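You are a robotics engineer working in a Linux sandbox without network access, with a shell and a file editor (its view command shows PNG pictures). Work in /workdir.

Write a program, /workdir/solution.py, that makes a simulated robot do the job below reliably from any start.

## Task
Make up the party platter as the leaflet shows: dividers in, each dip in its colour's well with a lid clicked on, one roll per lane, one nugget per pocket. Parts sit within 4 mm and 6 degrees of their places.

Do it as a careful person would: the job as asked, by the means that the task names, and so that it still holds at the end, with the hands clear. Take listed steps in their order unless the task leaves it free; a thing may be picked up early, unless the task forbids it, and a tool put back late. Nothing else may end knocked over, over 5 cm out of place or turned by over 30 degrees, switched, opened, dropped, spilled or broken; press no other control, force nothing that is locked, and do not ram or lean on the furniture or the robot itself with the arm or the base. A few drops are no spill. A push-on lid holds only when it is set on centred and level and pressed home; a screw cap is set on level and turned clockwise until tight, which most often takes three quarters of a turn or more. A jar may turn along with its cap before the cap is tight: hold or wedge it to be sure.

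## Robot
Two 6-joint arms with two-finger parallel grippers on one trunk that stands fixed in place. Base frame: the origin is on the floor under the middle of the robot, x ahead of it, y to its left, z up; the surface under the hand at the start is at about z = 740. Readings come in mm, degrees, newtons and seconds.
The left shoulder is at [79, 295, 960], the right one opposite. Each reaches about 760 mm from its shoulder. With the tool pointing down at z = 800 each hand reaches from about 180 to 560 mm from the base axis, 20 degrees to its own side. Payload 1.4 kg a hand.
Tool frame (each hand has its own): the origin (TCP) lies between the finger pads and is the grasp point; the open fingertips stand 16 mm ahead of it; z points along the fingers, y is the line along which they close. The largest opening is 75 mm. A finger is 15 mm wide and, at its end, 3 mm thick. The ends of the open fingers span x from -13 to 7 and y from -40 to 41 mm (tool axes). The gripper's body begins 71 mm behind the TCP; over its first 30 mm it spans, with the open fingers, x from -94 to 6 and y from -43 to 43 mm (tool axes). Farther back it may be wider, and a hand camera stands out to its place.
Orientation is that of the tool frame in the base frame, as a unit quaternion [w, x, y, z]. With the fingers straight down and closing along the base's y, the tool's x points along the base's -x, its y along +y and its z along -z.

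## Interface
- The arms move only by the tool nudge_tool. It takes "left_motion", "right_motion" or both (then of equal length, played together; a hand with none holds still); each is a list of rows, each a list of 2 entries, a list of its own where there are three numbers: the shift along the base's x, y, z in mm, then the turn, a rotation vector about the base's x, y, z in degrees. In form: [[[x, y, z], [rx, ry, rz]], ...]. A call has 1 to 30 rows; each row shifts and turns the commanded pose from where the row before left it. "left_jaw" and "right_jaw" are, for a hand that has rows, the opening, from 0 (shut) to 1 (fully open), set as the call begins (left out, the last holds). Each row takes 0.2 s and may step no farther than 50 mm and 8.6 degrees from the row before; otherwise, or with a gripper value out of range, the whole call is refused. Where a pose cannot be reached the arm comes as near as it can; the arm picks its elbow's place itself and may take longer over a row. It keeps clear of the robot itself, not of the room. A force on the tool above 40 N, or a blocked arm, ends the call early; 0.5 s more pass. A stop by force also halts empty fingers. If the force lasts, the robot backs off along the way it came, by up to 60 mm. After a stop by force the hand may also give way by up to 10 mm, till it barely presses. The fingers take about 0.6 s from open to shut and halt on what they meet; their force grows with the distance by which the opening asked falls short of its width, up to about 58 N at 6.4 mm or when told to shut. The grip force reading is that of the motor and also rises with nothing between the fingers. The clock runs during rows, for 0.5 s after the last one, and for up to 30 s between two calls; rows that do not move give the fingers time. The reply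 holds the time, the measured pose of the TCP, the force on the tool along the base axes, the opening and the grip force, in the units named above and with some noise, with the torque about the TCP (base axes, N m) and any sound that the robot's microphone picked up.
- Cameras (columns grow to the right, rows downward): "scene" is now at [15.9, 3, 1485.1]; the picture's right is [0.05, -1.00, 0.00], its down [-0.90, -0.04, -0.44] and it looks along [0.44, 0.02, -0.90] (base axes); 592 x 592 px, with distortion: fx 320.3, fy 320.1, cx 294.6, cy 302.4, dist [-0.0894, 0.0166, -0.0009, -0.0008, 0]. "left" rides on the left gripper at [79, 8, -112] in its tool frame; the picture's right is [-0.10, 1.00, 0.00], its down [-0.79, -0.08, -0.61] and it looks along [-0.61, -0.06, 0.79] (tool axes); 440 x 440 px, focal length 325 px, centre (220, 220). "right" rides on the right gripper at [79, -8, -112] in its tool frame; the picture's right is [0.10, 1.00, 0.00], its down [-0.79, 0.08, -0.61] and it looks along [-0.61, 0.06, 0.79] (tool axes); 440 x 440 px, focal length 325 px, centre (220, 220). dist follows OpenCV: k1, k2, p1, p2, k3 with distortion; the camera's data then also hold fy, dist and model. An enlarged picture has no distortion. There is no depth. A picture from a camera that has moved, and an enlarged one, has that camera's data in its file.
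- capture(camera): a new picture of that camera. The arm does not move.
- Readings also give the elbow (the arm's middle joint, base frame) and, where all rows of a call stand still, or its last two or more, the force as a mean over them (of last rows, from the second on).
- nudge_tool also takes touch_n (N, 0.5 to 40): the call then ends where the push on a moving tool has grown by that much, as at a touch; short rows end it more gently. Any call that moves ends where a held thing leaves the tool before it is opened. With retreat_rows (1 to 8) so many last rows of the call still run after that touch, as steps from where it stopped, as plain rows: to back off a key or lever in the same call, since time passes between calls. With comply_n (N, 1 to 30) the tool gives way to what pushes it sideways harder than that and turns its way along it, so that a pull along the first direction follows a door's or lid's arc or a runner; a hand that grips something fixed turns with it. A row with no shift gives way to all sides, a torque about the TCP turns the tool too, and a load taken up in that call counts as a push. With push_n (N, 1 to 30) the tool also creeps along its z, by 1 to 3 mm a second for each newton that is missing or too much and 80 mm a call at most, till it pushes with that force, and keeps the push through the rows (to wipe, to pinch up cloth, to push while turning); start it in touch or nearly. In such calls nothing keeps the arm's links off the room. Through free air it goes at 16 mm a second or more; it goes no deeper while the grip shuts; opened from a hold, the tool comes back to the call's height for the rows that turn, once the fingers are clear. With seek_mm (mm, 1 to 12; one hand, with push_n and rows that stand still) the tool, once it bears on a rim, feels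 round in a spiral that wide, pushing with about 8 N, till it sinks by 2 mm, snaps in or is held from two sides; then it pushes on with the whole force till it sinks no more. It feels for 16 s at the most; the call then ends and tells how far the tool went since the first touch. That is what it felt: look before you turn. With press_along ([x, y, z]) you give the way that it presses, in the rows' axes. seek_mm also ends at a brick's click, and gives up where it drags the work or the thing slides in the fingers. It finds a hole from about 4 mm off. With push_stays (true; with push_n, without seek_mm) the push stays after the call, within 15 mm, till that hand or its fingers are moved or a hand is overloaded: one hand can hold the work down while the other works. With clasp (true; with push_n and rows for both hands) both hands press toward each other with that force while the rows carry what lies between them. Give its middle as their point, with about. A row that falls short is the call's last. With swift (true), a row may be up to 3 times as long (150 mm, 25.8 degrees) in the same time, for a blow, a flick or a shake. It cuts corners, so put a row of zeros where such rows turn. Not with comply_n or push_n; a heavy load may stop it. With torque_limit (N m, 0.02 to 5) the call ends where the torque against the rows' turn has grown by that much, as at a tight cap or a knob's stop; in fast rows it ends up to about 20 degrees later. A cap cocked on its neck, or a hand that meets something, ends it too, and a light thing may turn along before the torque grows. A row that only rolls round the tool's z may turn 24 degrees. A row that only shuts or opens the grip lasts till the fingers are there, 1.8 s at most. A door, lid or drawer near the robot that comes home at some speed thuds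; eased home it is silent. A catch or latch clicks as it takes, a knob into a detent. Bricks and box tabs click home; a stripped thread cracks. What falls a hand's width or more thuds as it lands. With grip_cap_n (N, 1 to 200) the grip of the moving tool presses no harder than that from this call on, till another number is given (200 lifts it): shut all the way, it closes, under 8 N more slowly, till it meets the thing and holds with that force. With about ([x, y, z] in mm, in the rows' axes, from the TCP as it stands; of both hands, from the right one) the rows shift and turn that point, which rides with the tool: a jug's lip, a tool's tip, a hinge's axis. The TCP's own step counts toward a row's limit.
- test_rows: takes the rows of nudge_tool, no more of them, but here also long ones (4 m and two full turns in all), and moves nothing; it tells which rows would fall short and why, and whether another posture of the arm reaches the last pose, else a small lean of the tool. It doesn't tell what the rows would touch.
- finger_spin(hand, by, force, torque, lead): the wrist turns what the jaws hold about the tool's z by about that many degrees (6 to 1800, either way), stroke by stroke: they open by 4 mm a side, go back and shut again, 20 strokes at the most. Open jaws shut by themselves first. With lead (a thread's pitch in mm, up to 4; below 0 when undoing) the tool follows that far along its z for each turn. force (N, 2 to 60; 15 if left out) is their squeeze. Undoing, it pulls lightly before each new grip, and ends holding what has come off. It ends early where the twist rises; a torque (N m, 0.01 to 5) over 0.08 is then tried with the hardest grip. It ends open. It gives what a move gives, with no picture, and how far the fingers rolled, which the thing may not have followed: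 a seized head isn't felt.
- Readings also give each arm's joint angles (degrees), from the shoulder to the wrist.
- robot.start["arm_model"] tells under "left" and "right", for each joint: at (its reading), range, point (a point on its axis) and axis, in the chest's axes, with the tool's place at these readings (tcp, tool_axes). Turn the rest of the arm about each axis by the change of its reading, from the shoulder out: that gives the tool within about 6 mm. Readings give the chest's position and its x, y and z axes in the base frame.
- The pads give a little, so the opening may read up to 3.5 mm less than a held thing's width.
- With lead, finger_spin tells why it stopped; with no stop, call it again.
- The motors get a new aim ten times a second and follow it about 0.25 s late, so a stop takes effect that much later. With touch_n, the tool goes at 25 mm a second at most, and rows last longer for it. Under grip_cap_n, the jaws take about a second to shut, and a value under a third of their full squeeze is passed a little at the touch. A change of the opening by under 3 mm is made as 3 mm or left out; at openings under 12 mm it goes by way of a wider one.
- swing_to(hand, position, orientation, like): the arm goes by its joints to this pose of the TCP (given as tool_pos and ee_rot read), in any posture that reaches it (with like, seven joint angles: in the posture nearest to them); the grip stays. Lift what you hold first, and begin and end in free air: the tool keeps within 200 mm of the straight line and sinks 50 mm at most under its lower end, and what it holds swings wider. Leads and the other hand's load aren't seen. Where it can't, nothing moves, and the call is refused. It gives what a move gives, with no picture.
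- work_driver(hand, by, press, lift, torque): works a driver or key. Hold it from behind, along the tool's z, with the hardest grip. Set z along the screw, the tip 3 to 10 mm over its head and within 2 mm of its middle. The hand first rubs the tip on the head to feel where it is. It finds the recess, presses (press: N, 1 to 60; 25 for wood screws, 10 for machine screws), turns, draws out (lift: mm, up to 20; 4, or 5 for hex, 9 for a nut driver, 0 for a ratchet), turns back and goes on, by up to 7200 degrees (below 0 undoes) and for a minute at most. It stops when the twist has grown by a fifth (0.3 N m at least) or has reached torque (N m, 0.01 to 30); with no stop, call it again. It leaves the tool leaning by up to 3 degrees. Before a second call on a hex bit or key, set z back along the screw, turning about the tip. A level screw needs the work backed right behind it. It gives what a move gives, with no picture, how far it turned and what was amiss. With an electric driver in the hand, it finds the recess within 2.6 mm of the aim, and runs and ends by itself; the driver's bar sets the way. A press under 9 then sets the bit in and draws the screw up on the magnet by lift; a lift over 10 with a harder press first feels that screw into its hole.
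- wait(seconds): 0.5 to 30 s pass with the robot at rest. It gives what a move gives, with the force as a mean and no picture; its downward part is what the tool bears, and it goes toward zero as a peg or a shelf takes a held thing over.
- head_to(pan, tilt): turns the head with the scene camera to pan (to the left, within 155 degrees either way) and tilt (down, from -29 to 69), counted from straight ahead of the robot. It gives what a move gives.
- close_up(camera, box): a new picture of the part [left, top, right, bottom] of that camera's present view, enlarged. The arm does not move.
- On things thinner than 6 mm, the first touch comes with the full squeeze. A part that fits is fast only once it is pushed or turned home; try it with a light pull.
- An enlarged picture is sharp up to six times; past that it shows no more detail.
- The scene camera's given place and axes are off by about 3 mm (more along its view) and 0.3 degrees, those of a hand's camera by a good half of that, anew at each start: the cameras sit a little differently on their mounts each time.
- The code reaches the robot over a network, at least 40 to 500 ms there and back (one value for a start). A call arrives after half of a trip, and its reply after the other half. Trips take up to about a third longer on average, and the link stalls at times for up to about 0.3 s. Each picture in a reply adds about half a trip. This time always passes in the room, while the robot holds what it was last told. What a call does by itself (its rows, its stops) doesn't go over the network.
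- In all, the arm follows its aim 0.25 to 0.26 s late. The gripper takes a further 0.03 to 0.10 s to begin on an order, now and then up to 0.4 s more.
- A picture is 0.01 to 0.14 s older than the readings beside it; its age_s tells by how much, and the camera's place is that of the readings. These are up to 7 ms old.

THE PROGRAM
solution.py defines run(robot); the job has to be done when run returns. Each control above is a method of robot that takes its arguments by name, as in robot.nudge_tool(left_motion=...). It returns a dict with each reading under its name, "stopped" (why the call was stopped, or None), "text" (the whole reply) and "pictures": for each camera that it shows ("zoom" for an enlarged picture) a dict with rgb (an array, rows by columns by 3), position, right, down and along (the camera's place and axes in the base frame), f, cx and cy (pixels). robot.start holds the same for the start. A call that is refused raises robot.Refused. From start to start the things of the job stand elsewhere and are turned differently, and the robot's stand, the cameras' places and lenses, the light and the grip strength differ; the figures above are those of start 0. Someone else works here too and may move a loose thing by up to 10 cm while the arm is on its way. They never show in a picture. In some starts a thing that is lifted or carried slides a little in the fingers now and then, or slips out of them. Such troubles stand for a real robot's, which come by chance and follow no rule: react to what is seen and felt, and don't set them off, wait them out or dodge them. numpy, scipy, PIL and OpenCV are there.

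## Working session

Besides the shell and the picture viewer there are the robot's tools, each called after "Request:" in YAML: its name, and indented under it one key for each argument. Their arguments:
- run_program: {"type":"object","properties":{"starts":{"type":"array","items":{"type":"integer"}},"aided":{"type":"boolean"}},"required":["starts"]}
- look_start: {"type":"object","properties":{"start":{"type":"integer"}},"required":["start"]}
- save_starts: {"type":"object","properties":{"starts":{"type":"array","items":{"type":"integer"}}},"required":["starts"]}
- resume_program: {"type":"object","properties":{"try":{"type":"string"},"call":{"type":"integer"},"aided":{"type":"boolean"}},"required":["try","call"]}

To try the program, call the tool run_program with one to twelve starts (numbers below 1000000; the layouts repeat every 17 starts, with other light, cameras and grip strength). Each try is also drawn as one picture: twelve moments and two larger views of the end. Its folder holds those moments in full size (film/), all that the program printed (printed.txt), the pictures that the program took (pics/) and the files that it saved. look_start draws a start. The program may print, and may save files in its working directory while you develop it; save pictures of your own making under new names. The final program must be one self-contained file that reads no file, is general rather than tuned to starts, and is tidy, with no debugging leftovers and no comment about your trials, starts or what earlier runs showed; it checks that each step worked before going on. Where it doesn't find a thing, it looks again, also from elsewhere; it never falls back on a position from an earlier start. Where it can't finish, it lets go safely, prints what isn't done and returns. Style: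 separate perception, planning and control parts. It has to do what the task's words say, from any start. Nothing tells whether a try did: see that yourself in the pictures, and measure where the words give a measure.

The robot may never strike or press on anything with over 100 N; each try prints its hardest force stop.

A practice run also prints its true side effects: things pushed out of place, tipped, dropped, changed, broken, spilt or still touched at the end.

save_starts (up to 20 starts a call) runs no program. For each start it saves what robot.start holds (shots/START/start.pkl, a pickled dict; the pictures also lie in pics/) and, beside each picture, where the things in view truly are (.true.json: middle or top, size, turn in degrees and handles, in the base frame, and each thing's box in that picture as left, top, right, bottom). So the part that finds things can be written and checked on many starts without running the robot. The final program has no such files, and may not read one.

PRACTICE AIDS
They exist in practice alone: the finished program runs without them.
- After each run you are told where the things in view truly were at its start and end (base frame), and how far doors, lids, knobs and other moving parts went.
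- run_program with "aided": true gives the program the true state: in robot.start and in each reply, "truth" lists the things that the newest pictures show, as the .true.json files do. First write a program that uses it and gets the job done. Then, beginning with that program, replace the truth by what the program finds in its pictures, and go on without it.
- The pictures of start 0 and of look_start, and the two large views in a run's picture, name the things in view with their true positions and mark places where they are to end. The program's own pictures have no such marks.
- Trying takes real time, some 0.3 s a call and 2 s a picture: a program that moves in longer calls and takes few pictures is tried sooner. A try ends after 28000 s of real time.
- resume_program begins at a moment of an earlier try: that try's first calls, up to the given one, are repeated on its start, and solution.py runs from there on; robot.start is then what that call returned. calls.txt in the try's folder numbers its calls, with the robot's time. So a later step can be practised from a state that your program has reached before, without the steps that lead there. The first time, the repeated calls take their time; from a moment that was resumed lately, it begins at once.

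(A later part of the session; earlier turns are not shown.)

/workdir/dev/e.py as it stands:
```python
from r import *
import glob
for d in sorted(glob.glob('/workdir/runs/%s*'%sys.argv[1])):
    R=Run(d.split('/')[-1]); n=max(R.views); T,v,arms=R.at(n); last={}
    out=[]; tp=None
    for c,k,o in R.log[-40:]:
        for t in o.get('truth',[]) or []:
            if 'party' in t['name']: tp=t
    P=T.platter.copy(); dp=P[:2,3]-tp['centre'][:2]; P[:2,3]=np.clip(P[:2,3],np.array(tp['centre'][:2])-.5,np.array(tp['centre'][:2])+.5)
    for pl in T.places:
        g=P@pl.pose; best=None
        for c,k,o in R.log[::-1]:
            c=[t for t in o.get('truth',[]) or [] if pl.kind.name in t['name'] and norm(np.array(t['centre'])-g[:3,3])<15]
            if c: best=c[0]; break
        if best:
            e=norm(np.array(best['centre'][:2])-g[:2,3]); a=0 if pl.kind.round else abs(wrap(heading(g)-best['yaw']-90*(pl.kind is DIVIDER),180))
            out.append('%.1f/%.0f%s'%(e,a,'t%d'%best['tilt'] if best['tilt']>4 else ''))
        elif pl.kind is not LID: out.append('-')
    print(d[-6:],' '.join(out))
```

```bash
cd /workdir && ls && wc -l src/* && cd dev && python3 e.py 039
```

```text
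build.sh
dev
lib.py
mont.py
out.txt
pics
runs
shots
solution.py
src
start0
tmp
   137 src/10_geometry.py
   117 src/20_robot.py
   125 src/30_parts.py
   259 src/40_views.py
   159 src/50_platter.py
   178 src/55_sight.py
    54 src/57_furniture.py
   263 src/60_table.py
    44 src/65_cameras.py
   152 src/70_room.py
   280 src/75_moves.py
   145 src/80_arm.py
   296 src/85_handling.py
   212 src/90_job.py
  2421 total
art146 0.3/0 0.5/0 - - 0.9/0 1.9/1 0.8/0 0.3/0 1.0/0 0.9/0 1.1/0 0.9/1 1.9/0 1.9/3 1.9/4 1.3/1 1.1/2
art153 1.2/0 1.6/0 - - 0.7/0 0.7/1 1.1/0 0.8/1 1.8/0 0.7/0 1.6/0 0.6/0 0.8/1 1.5/1 0.7/2 0.6/4 1.5/2
art155 0.9/0 1.6/0 - - 1.2/0 1.5/1 0.3/0 0.7/0 1.2/0 2.4/1 1.5/1 1.6/3 0.8/1 1.4/2 0.9/3 3.5/1 2.3/3
art156 0.7/1 1.3/1 - - 0.6/0 2.7/0 1.3/0 1.5/1 1.2/0 1.5/1 0.4/1 0.6/2 2.6/0 0.8/1 1.7/3 1.2/2 1.5/1
art158 0.3/0 0.8/0 - - 0.5/0 0.6/1 0.9/0 2.1/1 1.3/0 1.6/1 1.0/1 2.0/1 2.3/0 1.5/3 1.0/2 0.4/3 1.4/1
art160 0.6/0 1.0/0 - - 0.5/0 0.5/1 1.2/1 1.1/0 2.0/0 0.8/1 2.6/1 1.7/1 0.9/4 1.3/2 1.4/4 2.6/4 0.2/1
art161 1.5/0 1.0/0 - - 1.5/0 1.4/1 0.6/1 2.4/1 1.9/0 1.5/1 0.6/1 2.4/2 1.7/0 1.4/1 2.1/2 0.6/1 0.5/0
art162 0.6/0 1.1/0 - - 0.8/0 1.4/1 1.1/0 0.7/0 1.8/0 0.9/1 0.7/1 1.9/1 2.4/2 2.8/1 2.4/1 0.8/3 0.4/1
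art163 0.4/0 1.7/0 - - 0.7/0 2.0/1 1.5/0 1.5/0 0.5/1 2.2/1 2.0/0 3.5/2 1.5/2 1.5/2 2.0/1 1.6/1 2.0/1
art165 1.5/0 1.9/0 - - 0.6/0 0.4/0 0.9/1 1.3/1 1.7/0 3.0/0 1.8/1 2.0/2 2.4/3 1.2/2 3.0/1 1.6/3 0.7/2Traceback (most recent call last):
  File "/workdir/dev/e.py", line 4, in <module>
    R=Run(d.split('/')[-1]); n=max(R.views); T,v,arms=R.at(n); last={}
  File "/workdir/dev/r.py", line 8, in __init__
    s.log=pickle.load(open(d+'/log.pkl','rb')); s.dev=pickle.load(open(d+'/dev.pkl','rb')); s.views={v[0]:v for v in s.dev['views']}
                      ~~~~^^^^^^^^^^^^^^^^^^^
FileNotFoundError: [Errno 2] No such file or directory: '/workdir/runs/039_start168/log.pkl'
```

```bash
cd /workdir && cat src/30_parts* src/60_table*
```

```text
# ======================================================================================
# The platter and its parts
# ======================================================================================

TABLE = 740.0
BOARD, BOARD_HALF = 8.0, np.array([172.5, 128.0])
BOARD_TOP = block([*BOARD_HALF, 0])[[0, 2, 6, 4]] + UP * BOARD
LEAFLET = np.array([(x, y, z) for y in (-210, 210) for x, z in ((0, 0), (150, 262), (190, 0))], float)

# The platter's frame lies on the table under its middle, with y toward the lanes.
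PLATTER_HALF = np.array([125.1, 170.0])
FLOOR, RIB_TOP, RING_TOP, RIM_TOP = 6.0, 11.2, 16.4, 26.6
RING_INNER, RING_OUTER = 22.45, 33.95
WELLS = [(x, 0.0) for x in (78.0, 0.0, -78.0)]
SLOTS = [(0.0, 42.4), (0.0, -42.4)]
LANE_PITCH, RIB_SPAN = 39.45, (62.4, 149.1)
LANES = [(k * LANE_PITCH, 106.0) for k in (2.5, 1.5, 0.5, -0.5, -1.5, -2.5)]
POCKETS = [(x, y) for y in (-136.0, -78.0) for x in (78.0, 0.0, -78.0)]
POCKET_HALF = np.array([31.5, 24.5])


def platter_relief(points):
    """The platter's height at points of its own frame."""
    x, y = points[..., 0], points[..., 1]
    rim = outside_box(points, PLATTER_HALF)
    low_walls = (abs(wrap(x, LANE_PITCH)) < 1.7) & (y > RIB_SPAN[0]) & (y < RIB_SPAN[1])
    high_walls = abs(abs(y) - SLOTS[0][1]) < 6
    for pocket in POCKETS:
        low_walls |= abs(outside_box(points[..., :2] - pocket, POCKET_HALF)) < 1.7
    for well in WELLS:
        high_walls |= abs(np.hypot(x - well[0], y - well[1]) - (RING_INNER + RING_OUTER) / 2) < 6
    return np.select([rim > 0, rim > -3.2, high_walls, low_walls], [0, RIM_TOP, RING_TOP, RIB_TOP], FLOOR)


@dataclass(frozen=True, eq=False)
class Kind:
    """A sort of part. Its frame lies in its middle, with x along its length and z up."""
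    name: str
    count: int
    half: np.ndarray
    hull: np.ndarray
    sole: tuple                # half the length and half the width of what it stands on
    grip_force: float
    entry: float               # how high above its place it meets the place's walls
    near_enough: tuple         # how many mm and degrees from its place it may seem to be
    round: bool = False
    outline: np.ndarray = None     # of a piece of food
    give: float = 0.0          # by how much a soft one may be squeezed in the grip

    @property
    def food(self):
        return self.outline is not None


def lathe(*rings, count=16):
    return np.vstack([circle(count) * radius + UP * z for radius, z in rings])


def roll_shape(*half_section):
    section = np.vstack([half_section, np.multiply(half_section, (-1, 1))])
    return np.vstack([np.c_[np.full(len(section), x), section * size]
                      for x, size in ((-49.8, 0.74), (-45.1, 1), (45.1, 1), (49.8, 0.74))])


# A roll as the fingers meet it, and as it is seen, with its flanks sagging.
ROLL_HULL = roll_shape((0, 11.4), (6.4, 10.7), (10.6, 8.5), (13.3, 5.1), (14.2, 0), (13.3, -5.1), (10.6, -8.5), (6.4, -10.7), (0, -11.4))
ROLL_OUTLINE = roll_shape((4, 10.4), (10.2, 6.7), (15, -1.5), (14.3, -7), (9, -11.4))

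# A nugget as it is seen, crumbs and all.
NUGGET_OUTLINE = np.array([
    [4, 0, 11], [-5.5, 3.5, 11], [1, -7, 10.5], [6.5, 6, 9.5], [-13, -1.5, 11.5], [12, -5.5, 10], [-4.5, 11, 9.5],
    [15, 4, 7.5], [7.5, -13, 9], [6.5, 13, 6.5], [-14.5, -7.5, 9], [0.5, -17.5, 6.5], [16.5, 11.5, 4],
    [-20.5, 4, 4], [18.5, -16, 4.5], [-1, 19.5, 3.5], [-17.5, -15.5, 2], [7.5, -18.5, 3], [10.5, 17, 3],
    [25.5, -9, 3], [-9, 17.5, 2.5], [23, 12.5, -1], [-23.5, 3.5, -3], [6.5, 18.5, 2], [-22, -13, 0], [-24, 0, 1],
    [23.5, -11, -7], [-5, 18, -3], [-15.5, -14.5, -10], [23, 9, -8], [5.5, -19, -2], [-22.5, -6.5, -9],
    [24, -10, -8.5], [-9.5, 16, -4.5], [-3.5, -16, -8.5], [21.5, 14.5, -7], [-23, 3, -9], [15, -16, -6],
    [-7.5, -12.5, -11.5], [-13, 3.5, -10], [3, 8, -10.5], [7, -1, -11], [-2.5, 2.5, -11]])
NUGGET_HULL = NUGGET_OUTLINE * [0.98, 0.93, 0.96]

DIVIDER = Kind("divider", 2, np.array([120, 2, 19.0]), block([120, 2, 19]), (120, 2), 45, 21, (3.8, 3))
CUP = Kind("dip", 3, np.array([25.5, 25.5, 16]), lathe((20, -16), (25.5, 16), count=32), (20, 20), 10, 10.5, (4, 8), round=True)
LID = Kind("lid", 3, np.array([28.7, 28.7, 4.4]), lathe((28.7, -4.4), (28.7, 4.4)), (28, 28), 10, 6, (2.6, 4), round=True)
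ROLL = Kind("roll", 6, np.array([50.3, 14.3, 11.5]), ROLL_HULL, (47, 5), 2.5, 9, (3.0, 4.2), outline=ROLL_OUTLINE, give=4.0)
NUGGET = Kind("nugget", 6, np.array([24.3, 17.8, 11]), NUGGET_HULL, (15, 11), 6.5, 7, (2.5, 4.2), outline=NUGGET_OUTLINE)
SAUCE_RADIUS, SAUCE_LEVEL, CUP_LIP = 23.3, 11.0, (24.2, 25.6)
ON_EDGE = 45.0                                     # a nugget that slants more than this stands on its edge
ROLL_LEAN = 28.0                                   # a roll beside a board may lean on it by this much, unseen
LID_INNER, LID_OVERLAP = 26.1, 6.0
DIVIDER_RIDGE = 119.4, 2.0, 16.5                   # where a divider's ends and its top edge show
CLIP_RAIL = box((-110, -8, -19), (110, 8, -6))     # holds the clips in which a divider stands at first

LEAFLET_STEPS = [(DIVIDER, SLOTS), (CUP, WELLS), (LID, WELLS), (ROLL, LANES), (NUGGET, POCKETS)]


@dataclass(eq=False)
class Part:
    kind: Kind
    pose: np.ndarray
    hue: float = 0.0           # of a dip's sauce

    @property
    def centre(self):
        return self.pose[:3, 3]

    @property
    def corners(self):
        return apply(self.pose, self.kind.hull)


@dataclass(eq=False)
class Place:
    """Where the leaflet wants a part, in the platter's frame."""
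    kind: Kind
    pose: np.ndarray
    hue: float = 0.0           # of a well's ring
    clicked: bool = False      # the lid at this place has gone home
    balked: bool = False       # it has been pressed in vain
    tries: int = 0

    @classmethod
    def at(cls, kind, spot):
        foot = FLOOR + (2 * CUP.half[2] - LID_OVERLAP if kind is LID else 0)
        return cls(kind, frame((*spot, foot + kind.half[2]), rz(90 if kind is ROLL else 0)))


# ======================================================================================
# Perception: what is known of the table
# ======================================================================================

def within(pose, half, points):
    return outside_box(apply(inverse(pose), points), half) < 0


# For each kind: the least score of its outline in a search, and the least share of its edges that must be found.
CONVINCING = {DIVIDER: (0.6, 0.7), CUP: (0.35, 0.45), LID: (0.35, 0.55), ROLL: (0.8, 0.6), NUGGET: (0.8, 0.78)}


def convincing(kind, fit, leniency=0.0):
    return fit.visible >= 16 and fit.share > CONVINCING[kind][1] * (1 - leniency)


class Table:
    """The platter, the boards, the leaflet and every part that has been found."""
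    MANY_POINTS = 30

    def __init__(self, calibration):
        self.calibration = calibration
        self.boards, self.leaflet, self.clips, self.parts = [], None, [], []
        self.false_leads = []      # where a part seemed to be, but a closer look did not find it
        self.places = [Place.at(kind, spot) for kind, spots in LEAFLET_STEPS for spot in spots]

    # ---- where things are

    @property
    def platter(self):
        return self.calibration.platter()

    def goal(self, place):
        return self.platter @ place.pose

    def on_platter(self, pose):
        return bool(within(self.platter, PLATTER_HALF, pose[:3, 3]))

    def on_table(self, pose):
        """The table's near edge runs just short of the boards."""
        return pose[0, 3] > min(board[0, 3] for board in self.boards) - BOARD_HALF[0] - 25

    def parts_of(self, kind):
        return [part for part in self.parts if part.kind is kind]

    def places_of(self, kind):
        return [place for place in self.places if place.kind is kind]

    def ground(self, points):
        """The height of the table, a board or the platter at some points."""
        on_board = np.any([within(board, BOARD_HALF, points) for board in self.boards], 0)
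        relief = platter_relief(apply(inverse(self.platter), points))
        return TABLE + np.where(relief > 0, relief, BOARD * on_board)

    def suits(self, part, place):
        if part.kind is CUP:
            return place is min(self.places_of(CUP), key=lambda well: abs(wrap(well.hue - part.hue)))
        return part.kind is place.kind

    def miss(self, part, place):
        """How far a part is from a place: in mm and in degrees."""
        off = inverse(self.goal(place)) @ part.pose
        turn = 0.0 if part.kind.round else abs(wrap(heading(off), 180))
        pitch = np.arcsin(min(abs(off[2, 0]), 1)) / DEG
        rise = max(off[2, 3] + abs(off[2, 0]) * DIVIDER.half[0] * (part.kind is DIVIDER), 0)
        return float(np.hypot(norm(off[:2, 3]), rise)), float(np.hypot(turn, slant(off) if part.kind.round else pitch))

    def occupant(self, place):
        """The part that lies at a place, however badly."""
        near = [part for part in self.parts_of(place.kind) if self.miss(part, place)[0] < 19]
        return min(near, key=lambda part: self.miss(part, place)[0], default=None)

    def settled(self, part):
        return any(self.occupant(place) is part and self.suits(part, place) for place in self.places_of(part.kind))

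    def blocker(self, place):
        """The part that lies at a place or reaches into it."""
        def intrudes(part):
            points = apply(inverse(self.goal(place)) @ part.pose, surface(-0.8 * part.kind.half, 0.8 * part.kind.half, 6))
            return (outside_box(points, place.kind.half, min(place.kind.half[:2])) < 0).any() and not self.settled(part)

        return self.occupant(place) or next(filter(intrudes, self.parts), None)

    def stacked(self, part, kind):
        """The lid on a cup, or the cup under a lid."""
        return next((other for other in self.parts_of(kind) if {kind, part.kind} == {CUP, LID}
                     and norm((other.centre - part.centre)[:2]) < 19), None)

    def board_beside(self, kind, pose):
        """The side, 1 or -1, on which a roll on the table lies along a board's edge; else 0."""
        lines = np.array([[(x, y, 0) for x in range(-40, 41, 20)] for y in (-20, 0, 20)])
        right, under, left = self.ground(apply(frame(pose[:3, 3], rz(heading(pose))), lines)) - TABLE
        return 0 if kind is not ROLL or under.any() else int(np.median(left) == BOARD) - int(np.median(right) == BOARD)

    def resting(self, kind, pose):
        """The pose in which a part would lie still where it is, and the doubt about that."""
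        level, side = frame(pose[:3, 3], rz(heading(pose))), self.board_beside(kind, pose)
        if side:
            return self.on_edge(kind, pose, side * ROLL_LEAN / 2)[0], spread([5, 5, 1], [1, 1, 9])
        for place in self.places_of(kind):
            way = self.goal(place)[:3, 3] - pose[:3, 3]
            if norm(way[:2]) < 15:
                height, tilt = {DIVIDER: (6, [1, 3]), LID: (2, [4, 4])}.get(kind, (0.7, [2, 2]))
                return shifted(level, UP * way[2]), spread([4, 4, height], [*tilt, 8])
        sole = apply(level, circle(72) * [*kind.sole, 0])
        heights = self.ground(sole)
        plane = linprog([0, 0, 1], A_ub=-np.c_[sole[:, :2] - pose[:2, 3], np.ones(72)], b_ub=-heights,
                        bounds=[(-0.4, 0.4), (-0.4, 0.4), (None, None)]).x
        centre = np.r_[pose[:2, 3], plane[2] + kind.half[2]]
        firm = self.ground((sole + pose[:3, 3]) / 2).min() > heights.max() - 1
        height, tilt = (0.5, 25 / kind.half[0]) if firm else (1.5, 5.0)
        tipped = rot(np.arctan([plane[1], -plane[0], 0]) / DEG)
        return frame(centre, tipped @ level[:3, :3]), spread([5, 5, height], [tilt, tilt, 9])

    def propped(self, kind, pose, angle):
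        """The same for a part that leans at some angle on a step beside it."""
        level = frame(pose[:3, 3], rz(heading(pose)))
        around = circle(72) * (kind.half + 9) @ level[:3, :3].T
        heights = self.ground(pose[:3, 3] + around)
        R = rot(np.cross(unit((heights - heights.mean()) @ around), UP) * angle) @ level[:3, :3]
        return frame((*pose[:2, 3], heights.min() - (kind.hull @ R[2]).min()), R), spread([5, 5, 1.5], [6, 6, 9])

    def on_edge(self, kind, pose, angle):
        """The same for a part that has rolled onto its long edge."""
        R = rz(heading(pose)) @ rx(angle)
        return frame((*pose[:2, 3], self.ground(pose[:3, 3]) - (kind.hull @ R[2]).min()), R), spread([5, 5, 1.5], [8, 8, 9])

    # ---- the platter in a picture

    def sight(self, view):
        """Finds the platter in a view near where it is expected, and calibrates on it."""
        mask = view.covered.copy()
        for part in self.parts:
            view.cover(mask, part.corners, 1.5)
        expected, doubt = self.platter, self.calibration.doubt(view)
        wide = np.trace(doubt[:2, :2]) > 3 ** 2
        start = align_rings(view, expected) if wide and view.camera != "scene" else None
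        fit = fit_platter(view, expected, doubt, mask, start, wide)
        if fit.share < 0.85 and not wide:
            looser = doubt + spread([4, 4, 0], [0, 0, 1])
            nudged = max((fit_platter(view, expected, looser, mask, shifted(expected, shift))
                          for shift in combinations((-5, 0, 5), (-5, 0, 5), [0]).T), key=lambda fit: fit.matched)
            if nudged.matched > 1.2 * fit.matched and nudged.share > 0.7 and nudged.visible >= self.MANY_POINTS:
                self.calibration.loosen_platter(4, 1)
                fit, doubt = nudged, looser
        if fit.visible < self.MANY_POINTS or fit.share < 0.55:
            return False
        self.calibration.update(view, expected, doubt, fit)
        self.carry_along(expected)
        return True

    def sight_all(self, views):
        """Those of some views that show the platter, all placed to suit what they tell together."""
        found = [(view, inverse(self.platter) @ view.pose) for view in views if self.sight(view)]
        for view, relative in found:
            view.pose = self.platter @ relative
        return [view for view, _ in found]

    def carry_along(self, old_platter):
        for part in self.parts:
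            if within(old_platter, PLATTER_HALF, part.centre):
                part.pose = self.platter @ inverse(old_platter) @ part.pose

    def read_ring_colours(self, view):
        for place in self.places_of(CUP):
            ring = circle(24) * (RING_INNER + RING_OUTER) / 2 + (*place.pose[:2, 3], RING_TOP)
            place.hue = hue_at(view, apply(self.platter, ring))

    # ---- the parts in a picture

    def hiding(self, view, part):
        """The mask of what hides a part or looks like it."""
        lifted = part.corners[:, 2].min() > TABLE + RIM_TOP + 10
        mask, kind = (view.covered_by_robot if lifted else view.covered).copy(), part.kind
        for other in self.parts:
            nearer = view.local(other.centre)[2] < view.local(part.centre)[2] and other.corners[:, 2].max() > part.centre[2]
            alike = other.kind is kind or kind.food and (other.kind.food or other.kind is CUP)
            if other is not part and (alike or nearer) and other is not self.stacked(part, other.kind):
                view.cover(mask, other.corners, 1.5)
        for side in (-1, 1) if kind is DIVIDER else ():
            view.cover(mask, apply(self.platter, box((-3.2, -170, 0), (0, 170, RIM_TOP)) * [side, 1, 1] + [side * 125, 0, 0]))
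        for well in WELLS if kind.food else ():
            view.cover(mask, apply(self.platter, circle(16) * RING_OUTER + (*well, RING_TOP)))
        return mask

    def locate(self, part, views, reach=6.0, likely=None):
        """Fits a part that lies at rest near its known pose; a likely pose stands if it fits nearly as well."""
        masks = [(view, self.hiding(view, part)) for view in views]

        def fit_lying(lie, *how):
            fits = []
            for turn in (0, 180) if part.kind is NUGGET else (0,):
                first = fit_part(part.kind, masks, *lie(part.kind, part.pose @ frame(R=rz(turn)), *how), reach=reach)
                fits.append(fit_part(part.kind, masks, *lie(part.kind, first.pose, *how), first.pose, reach / 2))
            return max(fits, key=lambda fit: fit.share)

        best = fit_lying(self.resting)
        if part.kind is NUGGET and best.visible and best.share < 0.85 and not self.on_platter(part.pose):
            for lie, angle in ((self.propped, 14), (self.propped, 32), (self.on_edge, 60), (self.on_edge, -60)):
                fit = fit_lying(lie, angle)
                if fit.share > best.share + 0.08 and slant(fit.pose) > (8 if lie == self.propped else ON_EDGE):
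                    best = fit
        if likely is None:
            return best
        kept = fit_part(part.kind, masks, likely, spread([0.7, 0.7, 0.5], [0.7, 0.7, 1.5]), reach=2.5)
        return kept if kept.matched > 0.9 * best.matched else best

    def review(self, views, parts):
        """Looks at known parts again; gives those that are plainly not where they were.

        A hand's camera sees them at a slant, so small changes count only in the scene camera's views.
        """
        gone = []
        for part in parts:
            fits = [self.locate(part, [view], likely=part.pose) for view in views
                    if view.clear(view.project(part.corners)).any() and not self.stacked(part, LID)]
            good = [fit for fit in fits if convincing(part.kind, fit, 0.2)]
            if good:
                pose = max(good, key=lambda fit: fit.matched).pose
                if views[0].camera == "scene" or norm(pose[:3, 3] - part.centre) > 3:
                    part.pose = pose
            elif any(fit.visible >= self.MANY_POINTS for fit in fits):
                gone.append(part)
        return gone

    def forget(self, parts):
        self.parts = [part for part in self.parts if part not in parts]

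    def around(self, part, distance):
        return [other for other in self.parts if other is not part and norm(other.centre - part.centre) < distance]

    def missing(self):
        return [kind for kind, _ in LEAFLET_STEPS if len(self.parts_of(kind)) < kind.count]

    def search(self, kind, views, leniency=0.0):
        """Adds the parts of a kind that some views show and that are not yet known."""
        guesses = []
        for view in views:
            mask = view.covered.copy()
            for other in self.parts:
                if other.kind is kind or other.kind.food and kind.food:
                    view.cover(mask, other.corners)
            guesses += [(score - 0.15 * sum(norm(lead - pose[:3, 3]) < 25 for lead in self.false_leads), pose, view)
                        for score, pose in search_parts(view, kind, mask)
                        if score > CONVINCING[kind][0] * (1 - leniency) and self.on_table(pose)]
        for _, pose, view in sorted(guesses, key=lambda guess: -guess[0]):
            if len(self.parts_of(kind)) == kind.count:
                break
            drop = self.resting(kind, pose)[0][2, 3] - pose[2, 3]
            part = Part(kind, shifted(pose, (pose[:3, 3] - view.eye) * drop / (pose[2, 3] - view.eye[2])))
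            if not self.taken(part):
                fit = self.locate(part, [view], 9)
                part.pose = fit.pose
                if fit.visible >= self.MANY_POINTS and convincing(kind, fit, leniency) and not self.taken(part):
                    part.hue = hue_at(view, apply(fit.pose, lathe((8, SAUCE_LEVEL), (18, SAUCE_LEVEL))))
                    self.parts.append(part)

    def taken(self, part):
        """Whether what was found at a pose is already accounted for."""
        rivals = [other for other in self.parts if not (part.kind is LID and other.kind is CUP)]
        return any(within(other.pose, other.kind.half + 4, part.centre) for other in rivals)
```

```bash
cd /workdir && cat src/55_sight* src/75_moves*
```

```text
# ======================================================================================
# Perception: the parts, the boards and the leaflet
# ======================================================================================

def hue(view):
    return wrap(cv2.cvtColor(smooth(view.rgb, 0.8), cv2.COLOR_RGB2HSV)[..., 0] - 20) + 20


def golden(view):
    return ramp(view.layer(hue), 14, 20) * ramp(view.layer(hue), 43, 38)


def crust(view):
    return ramp(view.layer(colourfulness), 0.36, 0.48) * golden(view)


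def sauce(view):
    return ramp(view.layer(colourfulness), 0.32, 0.46) * (1 - golden(view)) * (view.layer(hue) < 75)


def browning(view):
    rgb = smooth(view.rgb, 0.8)
    return (rgb[..., 0] - rgb[..., 2]) / (rgb.max(2) + 12)


def greenness(view):
    rgb = smooth(view.rgb, 0.7)
    return rgb[..., 1] - np.maximum(rgb[..., 0], rgb[..., 2])


def bright_green(view):
    """Brightest on a divider's top edge; its faces are darker, or mirror what is near."""
    return np.maximum(view.layer(greenness), 0) * smooth(view.rgb[..., 1], 0.7) / 150


def green(view):
    """Even all over a divider, so that it falls off at its outline."""
    return ramp(view.layer(greenness) / (smooth(view.rgb[..., 1], 0.7) + 25), 0.03, 0.2)


def whiteness(view):
    return np.log(smooth(view.rgb.min(2), 0.6) + 20)


def hue_at(view, points):
    """The hue of the colourful ones among some points."""
    uv = view.project(points)[None]
    weight = sample(view.layer(colourfulness), uv)[0] ** 4 * view.clear(uv[0]) + 1e-9
    at = np.clip(uv[0], 0, np.array(view.covered.shape[::-1]) - 1).astype(int)
    return float(np.angle(weight @ np.exp(1j * DEG * view.layer(hue)[at[:, 1], at[:, 0]])) / DEG)


def ring_edges(view, pose, radius, z, side, layer, least):
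    ring = circle(60)
    points, outward = apply(pose, ring * radius + UP * z), ring @ pose[:3, :3].T
    return Edges(points, across(view, points, np.cross(pose[:3, 2], outward), outward * side), layer, least)


def divider_edges(view, pose):
    """The stripe of the top edge, and the outline of the ends: upright from the side, else a corner."""
    (length, width, height), (along, sideways, upward) = DIVIDER_RIDGE, pose[:3, :3].T
    ridge = apply(pose, np.linspace((4 - length, 0, height), (length - 4, 0, height), 40))
    m = across(view, ridge, along, sideways)
    stripe = width * (m @ sideways) * view.focal[0] / np.maximum(view.local(ridge)[:, 2], 20)
    edges, eye = [Edges(ridge, m, bright_green, 2, stripe, swells=False)], apply(inverse(pose), view.eye)
    for x in (-length, length):
        near = -1 if eye[0] / x > 1 else 1
        if abs(eye[1]) > 0.4 * eye[2]:
            tangent, end = upward, [(x, near * width * np.sign(eye[1]), z) for z in (-4.5, -1.5, 1.5, 4.5)]
        else:
            tangent, end = sideways, [(x, y, height if near > 0 else -DIVIDER.half[2]) for y in (-0.5, 0.5)]
        end = apply(pose, end)
        edges.append(Edges(end, across(view, end, tangent, along * x), green, 0.1, weight=2.0, farther=2.0))
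    return edges


def cup_edges(view, pose):
    """The border of the sauce or of the lip in front of it, the pale lip's outline, and a lifted cup's foot."""
    border, lip = (ring_edges(view, pose, radius, z, 1, colourfulness, 0.04)
                   for radius, z in ((SAUCE_RADIUS, SAUCE_LEVEL), (CUP_LIP[0], CUP.half[2])))
    hidden = ((border.points - lip.points) * lip.outward).sum(1) > 0
    border.points[hidden] = lip.points[hidden]
    edges = [border, replace(ring_edges(view, pose, CUP_LIP[1], CUP.half[2], 1, whiteness, 0.08), sure=False)]
    if pose[2, 3] > TABLE + 2 * RIM_TOP:
        points, outward = silhouette(view, apply(pose, CUP.hull), 1.5)
        low = apply(inverse(pose), points)[:, 2] < 4
        edges.append(Edges(points[low], outward[low], redness_of_light, 10, sure=False))
    return edges


def part_edges(view, kind, pose):
    if kind is DIVIDER:
        return divider_edges(view, pose)
    if kind is LID:
        return [ring_edges(view, pose, radius, LID.half[2], side, whiteness, 0.03)
                for radius, side in ((LID.half[0], 1), (LID_INNER, -1))]
    if kind is CUP:
        return cup_edges(view, pose)
    return [Edges(*silhouette(view, apply(pose, kind.outline), 2.0), browning, 0.04)]


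# How far a part may lie from where it is expected in the hand, along the tool's axes.
IN_HAND = {DIVIDER: spread([3, 1, 1.5], [1, 2, 1]), CUP: spread([3, 1.5, 1.5], [2, 4, 2]), LID: spread([3, 1.5, 1], [2, 3, 2]),
           ROLL: spread([4, 1.5, 1.5], [1.2, 1.2, 3]), NUGGET: spread([4, 2, 1.5], [4, 4, 8])}


def squashed(kind, direction, amount):
    """A soft kind as it looks in the fingers: squeezed along a direction, and a little longer."""
    across_grip = kind.outline @ direction
    share = amount / np.ptp(across_grip)
    return replace(kind, outline=(kind.outline - np.outer(across_grip, direction) * share) * [1.035, 1, 1])


def divider_slide(views, pose):
    """How far along its length a divider seems to lie from a pose that is right in all else."""
    along, slides = np.arange(-220, 221, 4), np.arange(-100, 101, 4)
    points, votes = apply(pose, np.outer(along, [1, 0, 0]) + UP * 8), np.zeros(len(along))
    for view, covered in views:
        uv = view.project(points)
        votes += (sample(view.layer(green), uv[None])[0] - 0.5) * (view.clear(uv, covered) & (view.local(points)[:, 2] > 20))
    return slides[np.argmax((abs(along - slides[:, None]) <= DIVIDER.half[0]) @ votes - abs(slides) / 40)]


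def fit_part(kind, views, expected, doubt, start=None, reach=5.0):
    """views: pairs of a view and the mask of what hides the part in it."""
    noise, swell = (0.8, 0.7) if kind.food else (0.45, 2.0 if kind is DIVIDER else 1e-3)
    reaches = np.geomspace(reach, 2.5 * noise, 4)

    def edges_at(pose):
        return [(view, edges, covered) for view, covered in views for edges in part_edges(view, kind, pose)]

    fit = fit_pose(edges_at, expected, doubt, reaches, noise, start, swell)
    if kind is DIVIDER and abs(slide := divider_slide(views, fit.pose)) > 6:
        start = shifted(fit.pose, slide * fit.pose[:3, 0])
        along = start[:3, 0] * ((start - expected)[:3, 3] @ start[:3, 0])
        slid = fit_pose(edges_at, shifted(expected, along), doubt, reaches, noise, start, swell)
        return max(fit, slid, key=lambda fit: fit.share)
    return fit


def table_grid(z, step):
    return ground_grid((130, -680), (860, 680), z, step)


def search_dividers(view, covered):
    grid = table_grid(TABLE + BOARD + DIVIDER.half[2], 2)
    top, seen = view.flatten(view.layer(greenness) / (view.rgb[..., 1] + 25), grid, covered)
    count, labels = cv2.connectedComponents(((top > 0.08) & seen).astype(np.uint8))
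    found = []
    for points in (grid[labels == k] for k in range(1, count)):
        if len(points) > 120:
            spreads, axes = np.linalg.eigh(np.cov(points[:, :2].T))
            length = np.sqrt(3 * spreads[1]) / DIVIDER.half[0]
            yaw = wrap(np.arctan2(axes[1, 1], axes[0, 1]) / DEG, 180)
            found.append((min(length, 1 / length), frame(points.mean(0), rz(yaw))))
    return found


def search_parts(view, kind, covered):
    """Rough poses at which parts of a kind may lie, each with a score up to about one."""
    def bands(points):
        radius = np.linalg.norm(points, axis=-1)
        if kind is LID:
            off = abs(radius - (LID.half[0] + LID_INNER) / 2)
            return off < 1.3, (off > 2.5) & (off < 5)
        outside = radius - SAUCE_RADIUS if kind is CUP else outside_box(points, kind.half, 6 if kind is ROLL else 15)
        return outside < -2, (outside > 3) & (outside < 9)

    if kind is DIVIDER:
        return search_dividers(view, covered)
    image, level, step = {LID: (4 * view.layer(whiteness), LID.half[2], 1), CUP: (1.4 * view.layer(sauce), SAUCE_LEVEL, 2)
                          }.get(kind, (view.layer(crust), 0, 2))
    yaws = [0] if kind.round else np.arange(0, 180, 6 if kind is ROLL else 15)
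    grid = table_grid(TABLE + BOARD + kind.half[2] + level, step)
    found = search_shape(view, image, grid, bands, kind.half[0] + 10, yaws, kind.count + 6, 1.7 * kind.half[1], covered)
    return [(score, shifted(pose, -UP * level)) for score, pose in found]


# ======================================================================================
# Planning: grips and moves
# ======================================================================================

class Grips:
    """The ways to hold a kind of part: tool poses in the part's frame, with a cost and a width each.

    The tool's axis passes through the part at a level above its middle and some way along it,
    and the fingertips reach a depth beyond that point. Fingers that lean by more than is safe tend to slip off.
    """

    def __init__(self, kind, levels, depths, yaws, tilts, leans=(0,), alongs=(0,), best_tilt=0, safe_lean=90):
        yaw, tilt, lean, along, level, depth = combinations(yaws, tilts, leans, alongs, levels, depths)
        R = pointing(yaw, tilt, lean)
        self.tools = frame(np.c_[along, 0 * along, level] + R[:, :, 2] * (depth - FINGER_TIP)[:, None], R)
        self.widths = np.ptp(R[:, :, 1] @ kind.hull.T, axis=1)
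        skew = 0 if kind.round else abs(wrap(yaw, 180))
        self.costs = (((tilt - best_tilt) / 25) ** 2 + (lean / 11) ** 2 + (along / (0.35 * kind.half[0])) ** 2
                      + 3 * (1 - depth / depths[0]) ** 2 + level - levels[0]
                      + np.interp(skew, (0, 65, 90), (0, 9, 8)) + 10 * (abs(lean) > safe_lean))


class Rakes:
    """The ways to draw a part along: tool poses in its frame at which the shut fingers slant down over its edge."""
    STANDOFF = 6.5

    def __init__(self, kind, yaws, leans=(40, 46, 51, 56), overlaps=range(22, 6, -3), pulls=(60, 36)):
        yaw, tilt, lean, side, overlap, pull = combinations(yaws, range(-45, 46, 15), leans, (-1, 1), overlaps, pulls)
        R = pointing(yaw, tilt, lean * side)
        back = R[:, :, 1] * side[:, None]
        way, edge = -unit(back * [1, 1, 0]), kind.hull[(back @ kind.hull.T).argmax(1)]
        touch = way * (way * edge).sum(1, keepdims=True) + UP * edge
        self.tools = frame(touch + back * self.STANDOFF + R[:, :, 2] * (overlap - FINGER_TIP)[:, None], R)
        self.pulls = way * pull[:, None]
        self.costs = (tilt / 30) ** 2 + abs(lean - leans[0]) / 16 + (overlaps[0] - overlap) / 3 + (pulls[0] - pull) / 10


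ALL_ROUND = range(0, 360, 15)
RAKES = {ROLL: Rakes(ROLL, (0, 180)), NUGGET: Rakes(NUGGET, ALL_ROUND)}
ROLL_NUDGES = Rakes(ROLL, (0, 180), range(20, -36, -4), range(9, -6, -1), (26,))
GRIPS = {
    DIVIDER: Grips(DIVIDER, (9,), (10, 6), (0, 180), range(-20, 41, 5), alongs=range(-60, 61, 15), best_tilt=15),
    CUP: Grips(CUP, (13,), (11, 8), ALL_ROUND, range(-20, 46, 5)),
    LID: Grips(LID, (1.5,), (4, 3, 2), ALL_ROUND, range(-20, 36, 5)),
    ROLL: Grips(ROLL, (0,), (7, 5, 3, 1), (0, 180), range(-30, 41, 10), range(-42, 43, 6), range(-30, 31, 15)),
    NUGGET: Grips(NUGGET, (0, 3), (7, 5, 3, 0, -3), ALL_ROUND, (*range(-30, 31, 10), 36, 42, 46, 49, 52),
                  (-20, -14, -7, 0, 7, 14, 20), safe_lean=10),
}

# Each: how much wider than the part the fingers open, the margins beside and under them, and what that costs.
PICK_OPENINGS = ((15, 4, 1.8, 0.0), (9, 2, 1.8, 0.7), (5.5, 1, 0.5, 2.5), (6, 1, -1, 8.0))
RELEASE_OPENINGS = ((9, 3, 2.2, 0.0), (5.5, 2, 2.2, 0.3), (5, 1, 1, 1.8))
STAYING_SHUT = ((0, 4, 3, 0.0), (0, 1, 1, 4.0))


def pick_openings(kind):
    """The fingers shut step by step; on a soft part, a step is to end just after they have met it.

    They also meet it more gently after a longer run-up.
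    """
    if not kind.give:
        return PICK_OPENINGS
    return [(JAW_STEP * round(wider / JAW_STEP) + 0.6, margin, headroom, 1.8 * price)
            for wider, margin, headroom, price in PICK_OPENINGS]


@dataclass
class Move:
    """One pick and place, or one pull with shut fingers."""
    part: Part
    hand: str
    grip: np.ndarray           # the tool in the part's frame
    width: float               # of the part between the fingers; none for a pull
    pick_gap: float
    release_gap: float
    goal: np.ndarray           # where the part is let go
    cost: float
    place: Place = None        # none for a stop on the way
    dip: float = 0.0           # by how much the fingers sink during a pull

    def rate(self, model, room, pose, openings):
        (cost,), (gap,) = rate_grips(model, room, self.part.kind, pose, self.grip[None], np.array([self.width]), openings)
        return cost, gap

    def turn_round(self):
        """Leaves the hand's way as it is for a part that turns out to lie the other way round."""
        self.grip, self.goal = frame(R=rz(180)) @ self.grip, self.goal @ frame(R=rz(180))


def rate_grips(model, room, kind, pose, grips, widths, openings):
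    """For some grips on a part at a pose: what it costs to use each, and how wide to open."""
    if not len(grips):
        return widths, widths
    tools, foot = pose @ grips, apply(pose, kind.hull)[..., 2].min()
    above = hovering(tools, foot)
    between = [shifted(tools, (above - tools)[:, :3, 3] * share) for share in (0.3, 0.6)]
    effort = strain(model, tools, widths.max() + 6)
    for stop in (above, *between):
        able = np.isfinite(effort)
        effort[able] = np.maximum(effort[able], strain(model, stop[able], widths.max() + 6))
    costs, gaps = np.full(len(tools), np.inf), np.zeros(len(tools))
    for width, (wider, margin, headroom, price) in itertools.product(np.unique(widths.round()), openings):
        left = np.flatnonzero(np.isfinite(effort) & np.isinf(costs) & (widths.round() == width))
        limits = (14, FULL_GAP) if wider else (0, 0)
        points = hand_points(width, np.clip(width + wider, *limits))
        for stop in (tools, *between):
            left = left[room.clearance(stop[left], points, margin) > headroom]
        costs[left], gaps[left] = effort[left] + price, np.clip(widths[left] + wider, *limits)
    return costs, gaps


class Planner:
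    """Chooses the next move toward filling some places."""
    EASY, AWKWARD, RELAY = 5.0, 8.0, 2.0
    TIERS = 0, 1, 2.5, 5, 8, 12, np.inf

    def __init__(self, table, setbacks=0):
        self.table, self.setbacks = table, setbacks
        self.models = {hand: table.calibration.arm(hand) for hand in SIDE}
        self.rooms, self.known_picks = {}, {}

    def room(self, part):
        if part not in self.rooms:
            self.rooms[part] = Room(self.table, without=part)
        return self.rooms[part]

    def varied(self, costs):
        """After setbacks, other ways get their turn."""
        return costs + np.random.default_rng(int(2 * self.setbacks)).random(len(costs)) * min(0.5 * self.setbacks, 4)

    def picks(self, part, pose, hand, tier):
        """The grips of one range of cost that take a part at a pose, with their costs and openings."""
        key = part, pose.tobytes(), hand, tier
        if key not in self.known_picks:
            grips = GRIPS[part.kind]
            own = self.varied(grips.costs)
            chosen = np.flatnonzero((own >= tier[0]) & (own < tier[1]))
            costs, gaps = rate_grips(self.models[hand], self.room(part), part.kind, pose,
                                     grips.tools[chosen], grips.widths[chosen], pick_openings(part.kind))
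            self.known_picks[key] = chosen, costs + own[chosen], gaps
        return self.known_picks[key]

    def direct(self, part, start, goal, limit=np.inf):
        """The best single move that takes a part from one pose to another for less than a limit."""
        kind, grips, room, best = part.kind, GRIPS[part.kind], self.room(part), None
        for tier, (hand, model) in itertools.product(zip(self.TIERS, self.TIERS[1:]), self.models.items()):
            if tier[0] >= limit:
                break
            chosen, pick_costs, pick_gaps = self.picks(part, start, hand, tier)
            for turn, drop in itertools.product(range(0, 360, 30 if kind.round else 180), (0, 1.5, 3) if kind.food else (0,)):
                able = np.flatnonzero(pick_costs < limit)
                end = shifted(goal @ frame(R=rz(turn)), UP * drop)
                tools, widths = grips.tools[chosen[able]], grips.widths[chosen[able]]
                costs, gaps = rate_grips(model, room, kind, end, tools, widths, RELEASE_OPENINGS)
                costs += pick_costs[able] + 0.3 * drop + abs(wrap(heading(end) - heading(start))) / 200
                if costs.min(initial=np.inf) < limit:
                    k, limit = costs.argmin(), costs.min()
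                    best = Move(part, hand, tools[k], widths[k], pick_gaps[able[k]], gaps[k], end, limit)
        return best

    def stops(self, part):
        """Free, level spots on the boards where a part can be put down on its way, the handiest first."""
        table, kind, room = self.table, part.kind, self.room(part)
        x, y, yaw = combinations(range(250, 480, 25), range(-450, 460, 25), (0, 90))
        spots = frame(np.c_[x, y, 0 * x + TABLE + BOARD + kind.half[2]], table.platter[:3, :3] @ rz(yaw))
        under = apply(spots, surface(-kind.half * [1, 1, 0], kind.half * [1, 1, 0], 8))
        level = (room.height(under, 14) < TABLE + BOARD + 1) & (room.height(under, 0) > TABLE + BOARD - 1)
        spots = spots[level.all(1) & (np.linalg.norm(spots[:, :3, 3] - part.centre, axis=1) > 30)]
        order = np.linalg.norm(spots[:, :2, 3] - (330, np.sign(part.centre[1]) * 230), axis=1).argsort()
        return list(spots[order[:15:3]]) if kind is not DIVIDER else []

    def relay(self, part, place, limit):
        """The first of several moves that take a part to a place, with the cost of them all."""
        table, goal, best = self.table, self.table.goal(place), None
        pockets = [table.goal(other) for other in table.places_of(part.kind)
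                   if part.kind is NUGGET and other is not place and not table.blocker(other)]
        for stop in pockets + self.stops(part):
            first = self.direct(part, part.pose, stop, limit - self.RELAY)
            if first:
                second = self.direct(part, stop, goal, limit - self.RELAY - first.cost)
                first.cost += self.RELAY + (second.cost if second else 40 + norm(stop[:3, 3] - goal[:3, 3]) / 50)
                if first.cost < limit:
                    best, limit = first, first.cost
        return best

    def awkward(self, part):
        """Whether a part lies where no hand gets a sound grip on it."""
        tiers = [tier for tier in zip(self.TIERS, self.TIERS[1:]) if tier[0] < self.AWKWARD]
        return not any((self.picks(part, part.pose, hand, tier)[1] < self.AWKWARD).any() for tier in tiers for hand in SIDE)

    def pull(self, part, grips, pulls, own_costs, dip=0.0):
        """The best of some pulls on a part with shut fingers; those toward where the hands work well come first."""
        room, half, moves = self.room(part), part.kind.half, []
        swept = apply(part.pose, surface(-half, half, 10)) + pulls[:, None] * np.linspace(0.25, 1, 4)[:, None, None, None]
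        free = room.height(swept, 2).max((0, 2)) < self.table.ground(part.corners).max() + 2
        stages = [inverse(part.pose) @ shifted(part.pose @ grips, (pulls - UP * dip) * share) for share in (0, 0.35, 1)]
        for hand, model in self.models.items():
            handy = unit((shoulder(hand) + [300, 0, 0] - part.centre) * [1, 1, 0])
            costs = np.where(free, self.varied(own_costs) + 10 * (1 - unit(pulls) @ handy), np.inf)
            for tools in stages:
                able = np.isfinite(costs)
                costs[able] += rate_grips(model, room, part.kind, part.pose, tools[able], 0 * costs[able], STAYING_SHUT)[0]
            k = costs.argmin()
            if np.isfinite(costs[k]):
                moves.append(Move(part, hand, grips[k], 0, 0, 0, shifted(part.pose, pulls[k]), costs[k], dip=dip))
        return min(moves, key=lambda move: move.cost, default=None)

    def rake(self, part):
        """A pull that draws a piece of food along."""
        rakes = RAKES[part.kind]
        return self.pull(part, rakes.tools, rakes.pulls @ part.pose[:3, :3].T * [1, 1, 0], rakes.costs)

    def nudge(self, roll):
        """A short pull that draws a roll away from the edge of a board, and its raised flank down."""
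        away = ROLL_NUDGES.pulls[:, 1] * self.table.board_beside(ROLL, roll.pose) < 0
        pulls = ROLL_NUDGES.pulls @ roll.pose[:3, :3].T * [1, 1, 0]
        return self.pull(roll, ROLL_NUDGES.tools[away], pulls[away], ROLL_NUDGES.costs[away], dip=9)

    def topple(self, part):
        """A pull that lays a nugget flat that stands on its edge."""
        way = unit(part.pose[:3, 2] * [-1, -1, 0])
        R = pointing(*combinations(ALL_ROUND, range(-30, 51, 10), (-20, 0, 20)))
        tools = frame(part.centre + 6 * UP - 22 * way - R[:, :, 2] * FINGER_TIP, R)
        costs = 20 * (1 + R[:, 2, 2]) + np.where(R[:, :, 2] @ way < -0.4, np.inf, 0)
        return self.pull(part, inverse(part.pose) @ tools, np.tile(26 * way, (len(R), 1)), costs)

    def aside(self, part):
        """The best move that lays a part down on a free spot."""
        best = None
        for stop in self.stops(part):
            best = self.direct(part, part.pose, stop, best.cost if best else np.inf) or best
        return best

    def fill(self, place):
        table, best = self.table, None
        blocker = table.blocker(place)
        if blocker and not table.suits(blocker, place):
            return self.aside(blocker)
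        kept = [table.occupant(other) for other in table.places[:table.places.index(place)]]
        parts = [blocker] if blocker else [part for part in table.parts if table.suits(part, place) and part not in kept]
        for part in sorted(parts, key=table.settled):
            if not (best and table.settled(part) and best.cost < self.EASY):
                best = self.direct(part, part.pose, table.goal(place), best.cost if best else np.inf) or best
        if best:
            best.place = place
        for part in parts if not best or best.cost > self.EASY else ():
            best = self.relay(part, place, best.cost if best else np.inf) or best
        for part in [best.part] if best else parts:
            if part.kind is NUGGET and slant(part.pose) > ON_EDGE:
                best = self.topple(part) or best
            elif table.board_beside(part.kind, part.pose):
                best = self.nudge(part) or self.aside(part) or best
            elif part.kind in RAKES and not table.on_platter(part.pose) and self.awkward(part):
                best = self.rake(part) or best
        return best

    def still_reachable(self, move, goal):
        """Whether a move's grip can put its part down at a pose."""
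        return np.isfinite(move.rate(self.models[move.hand], self.room(move.part), goal, RELEASE_OPENINGS)[0])

    def still_possible(self, move):
        """Whether a move's grip suits its part as now seen; sets the opening anew."""
        openings = pick_openings(move.part.kind) if move.width else STAYING_SHUT
        cost, move.pick_gap = move.rate(self.models[move.hand], self.room(move.part), move.part.pose, openings)
        return np.isfinite(cost)

    def press(self, lid):
        """The hand and the tool pose that put shut fingertips on the middle of a lid."""
        R = pointing(*combinations(ALL_ROUND, range(-20, 36, 5)))
        lowest = np.c_[np.clip(-R[:, 2, 0] * 30, -4, 5), 0 * R[:, 2, 0], 0 * R[:, 2, 0] + FINGER_TIP]
        tools = frame(lid.centre + UP * LID.half[2] - (R @ lowest[..., None])[..., 0], R)
        costs = {hand: strain(model, tools, 0) + strain(model, hovering(tools, lid.centre[2]), 0) + 10 * (1 + R[:, 2, 2])
                 for hand, model in self.models.items()}
        hand = min(costs, key=lambda hand: costs[hand].min())
        return hand, tools[costs[hand].argmin()]

    def next_move(self, places):
        return next(filter(None, map(self.fill, places)), None)
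```

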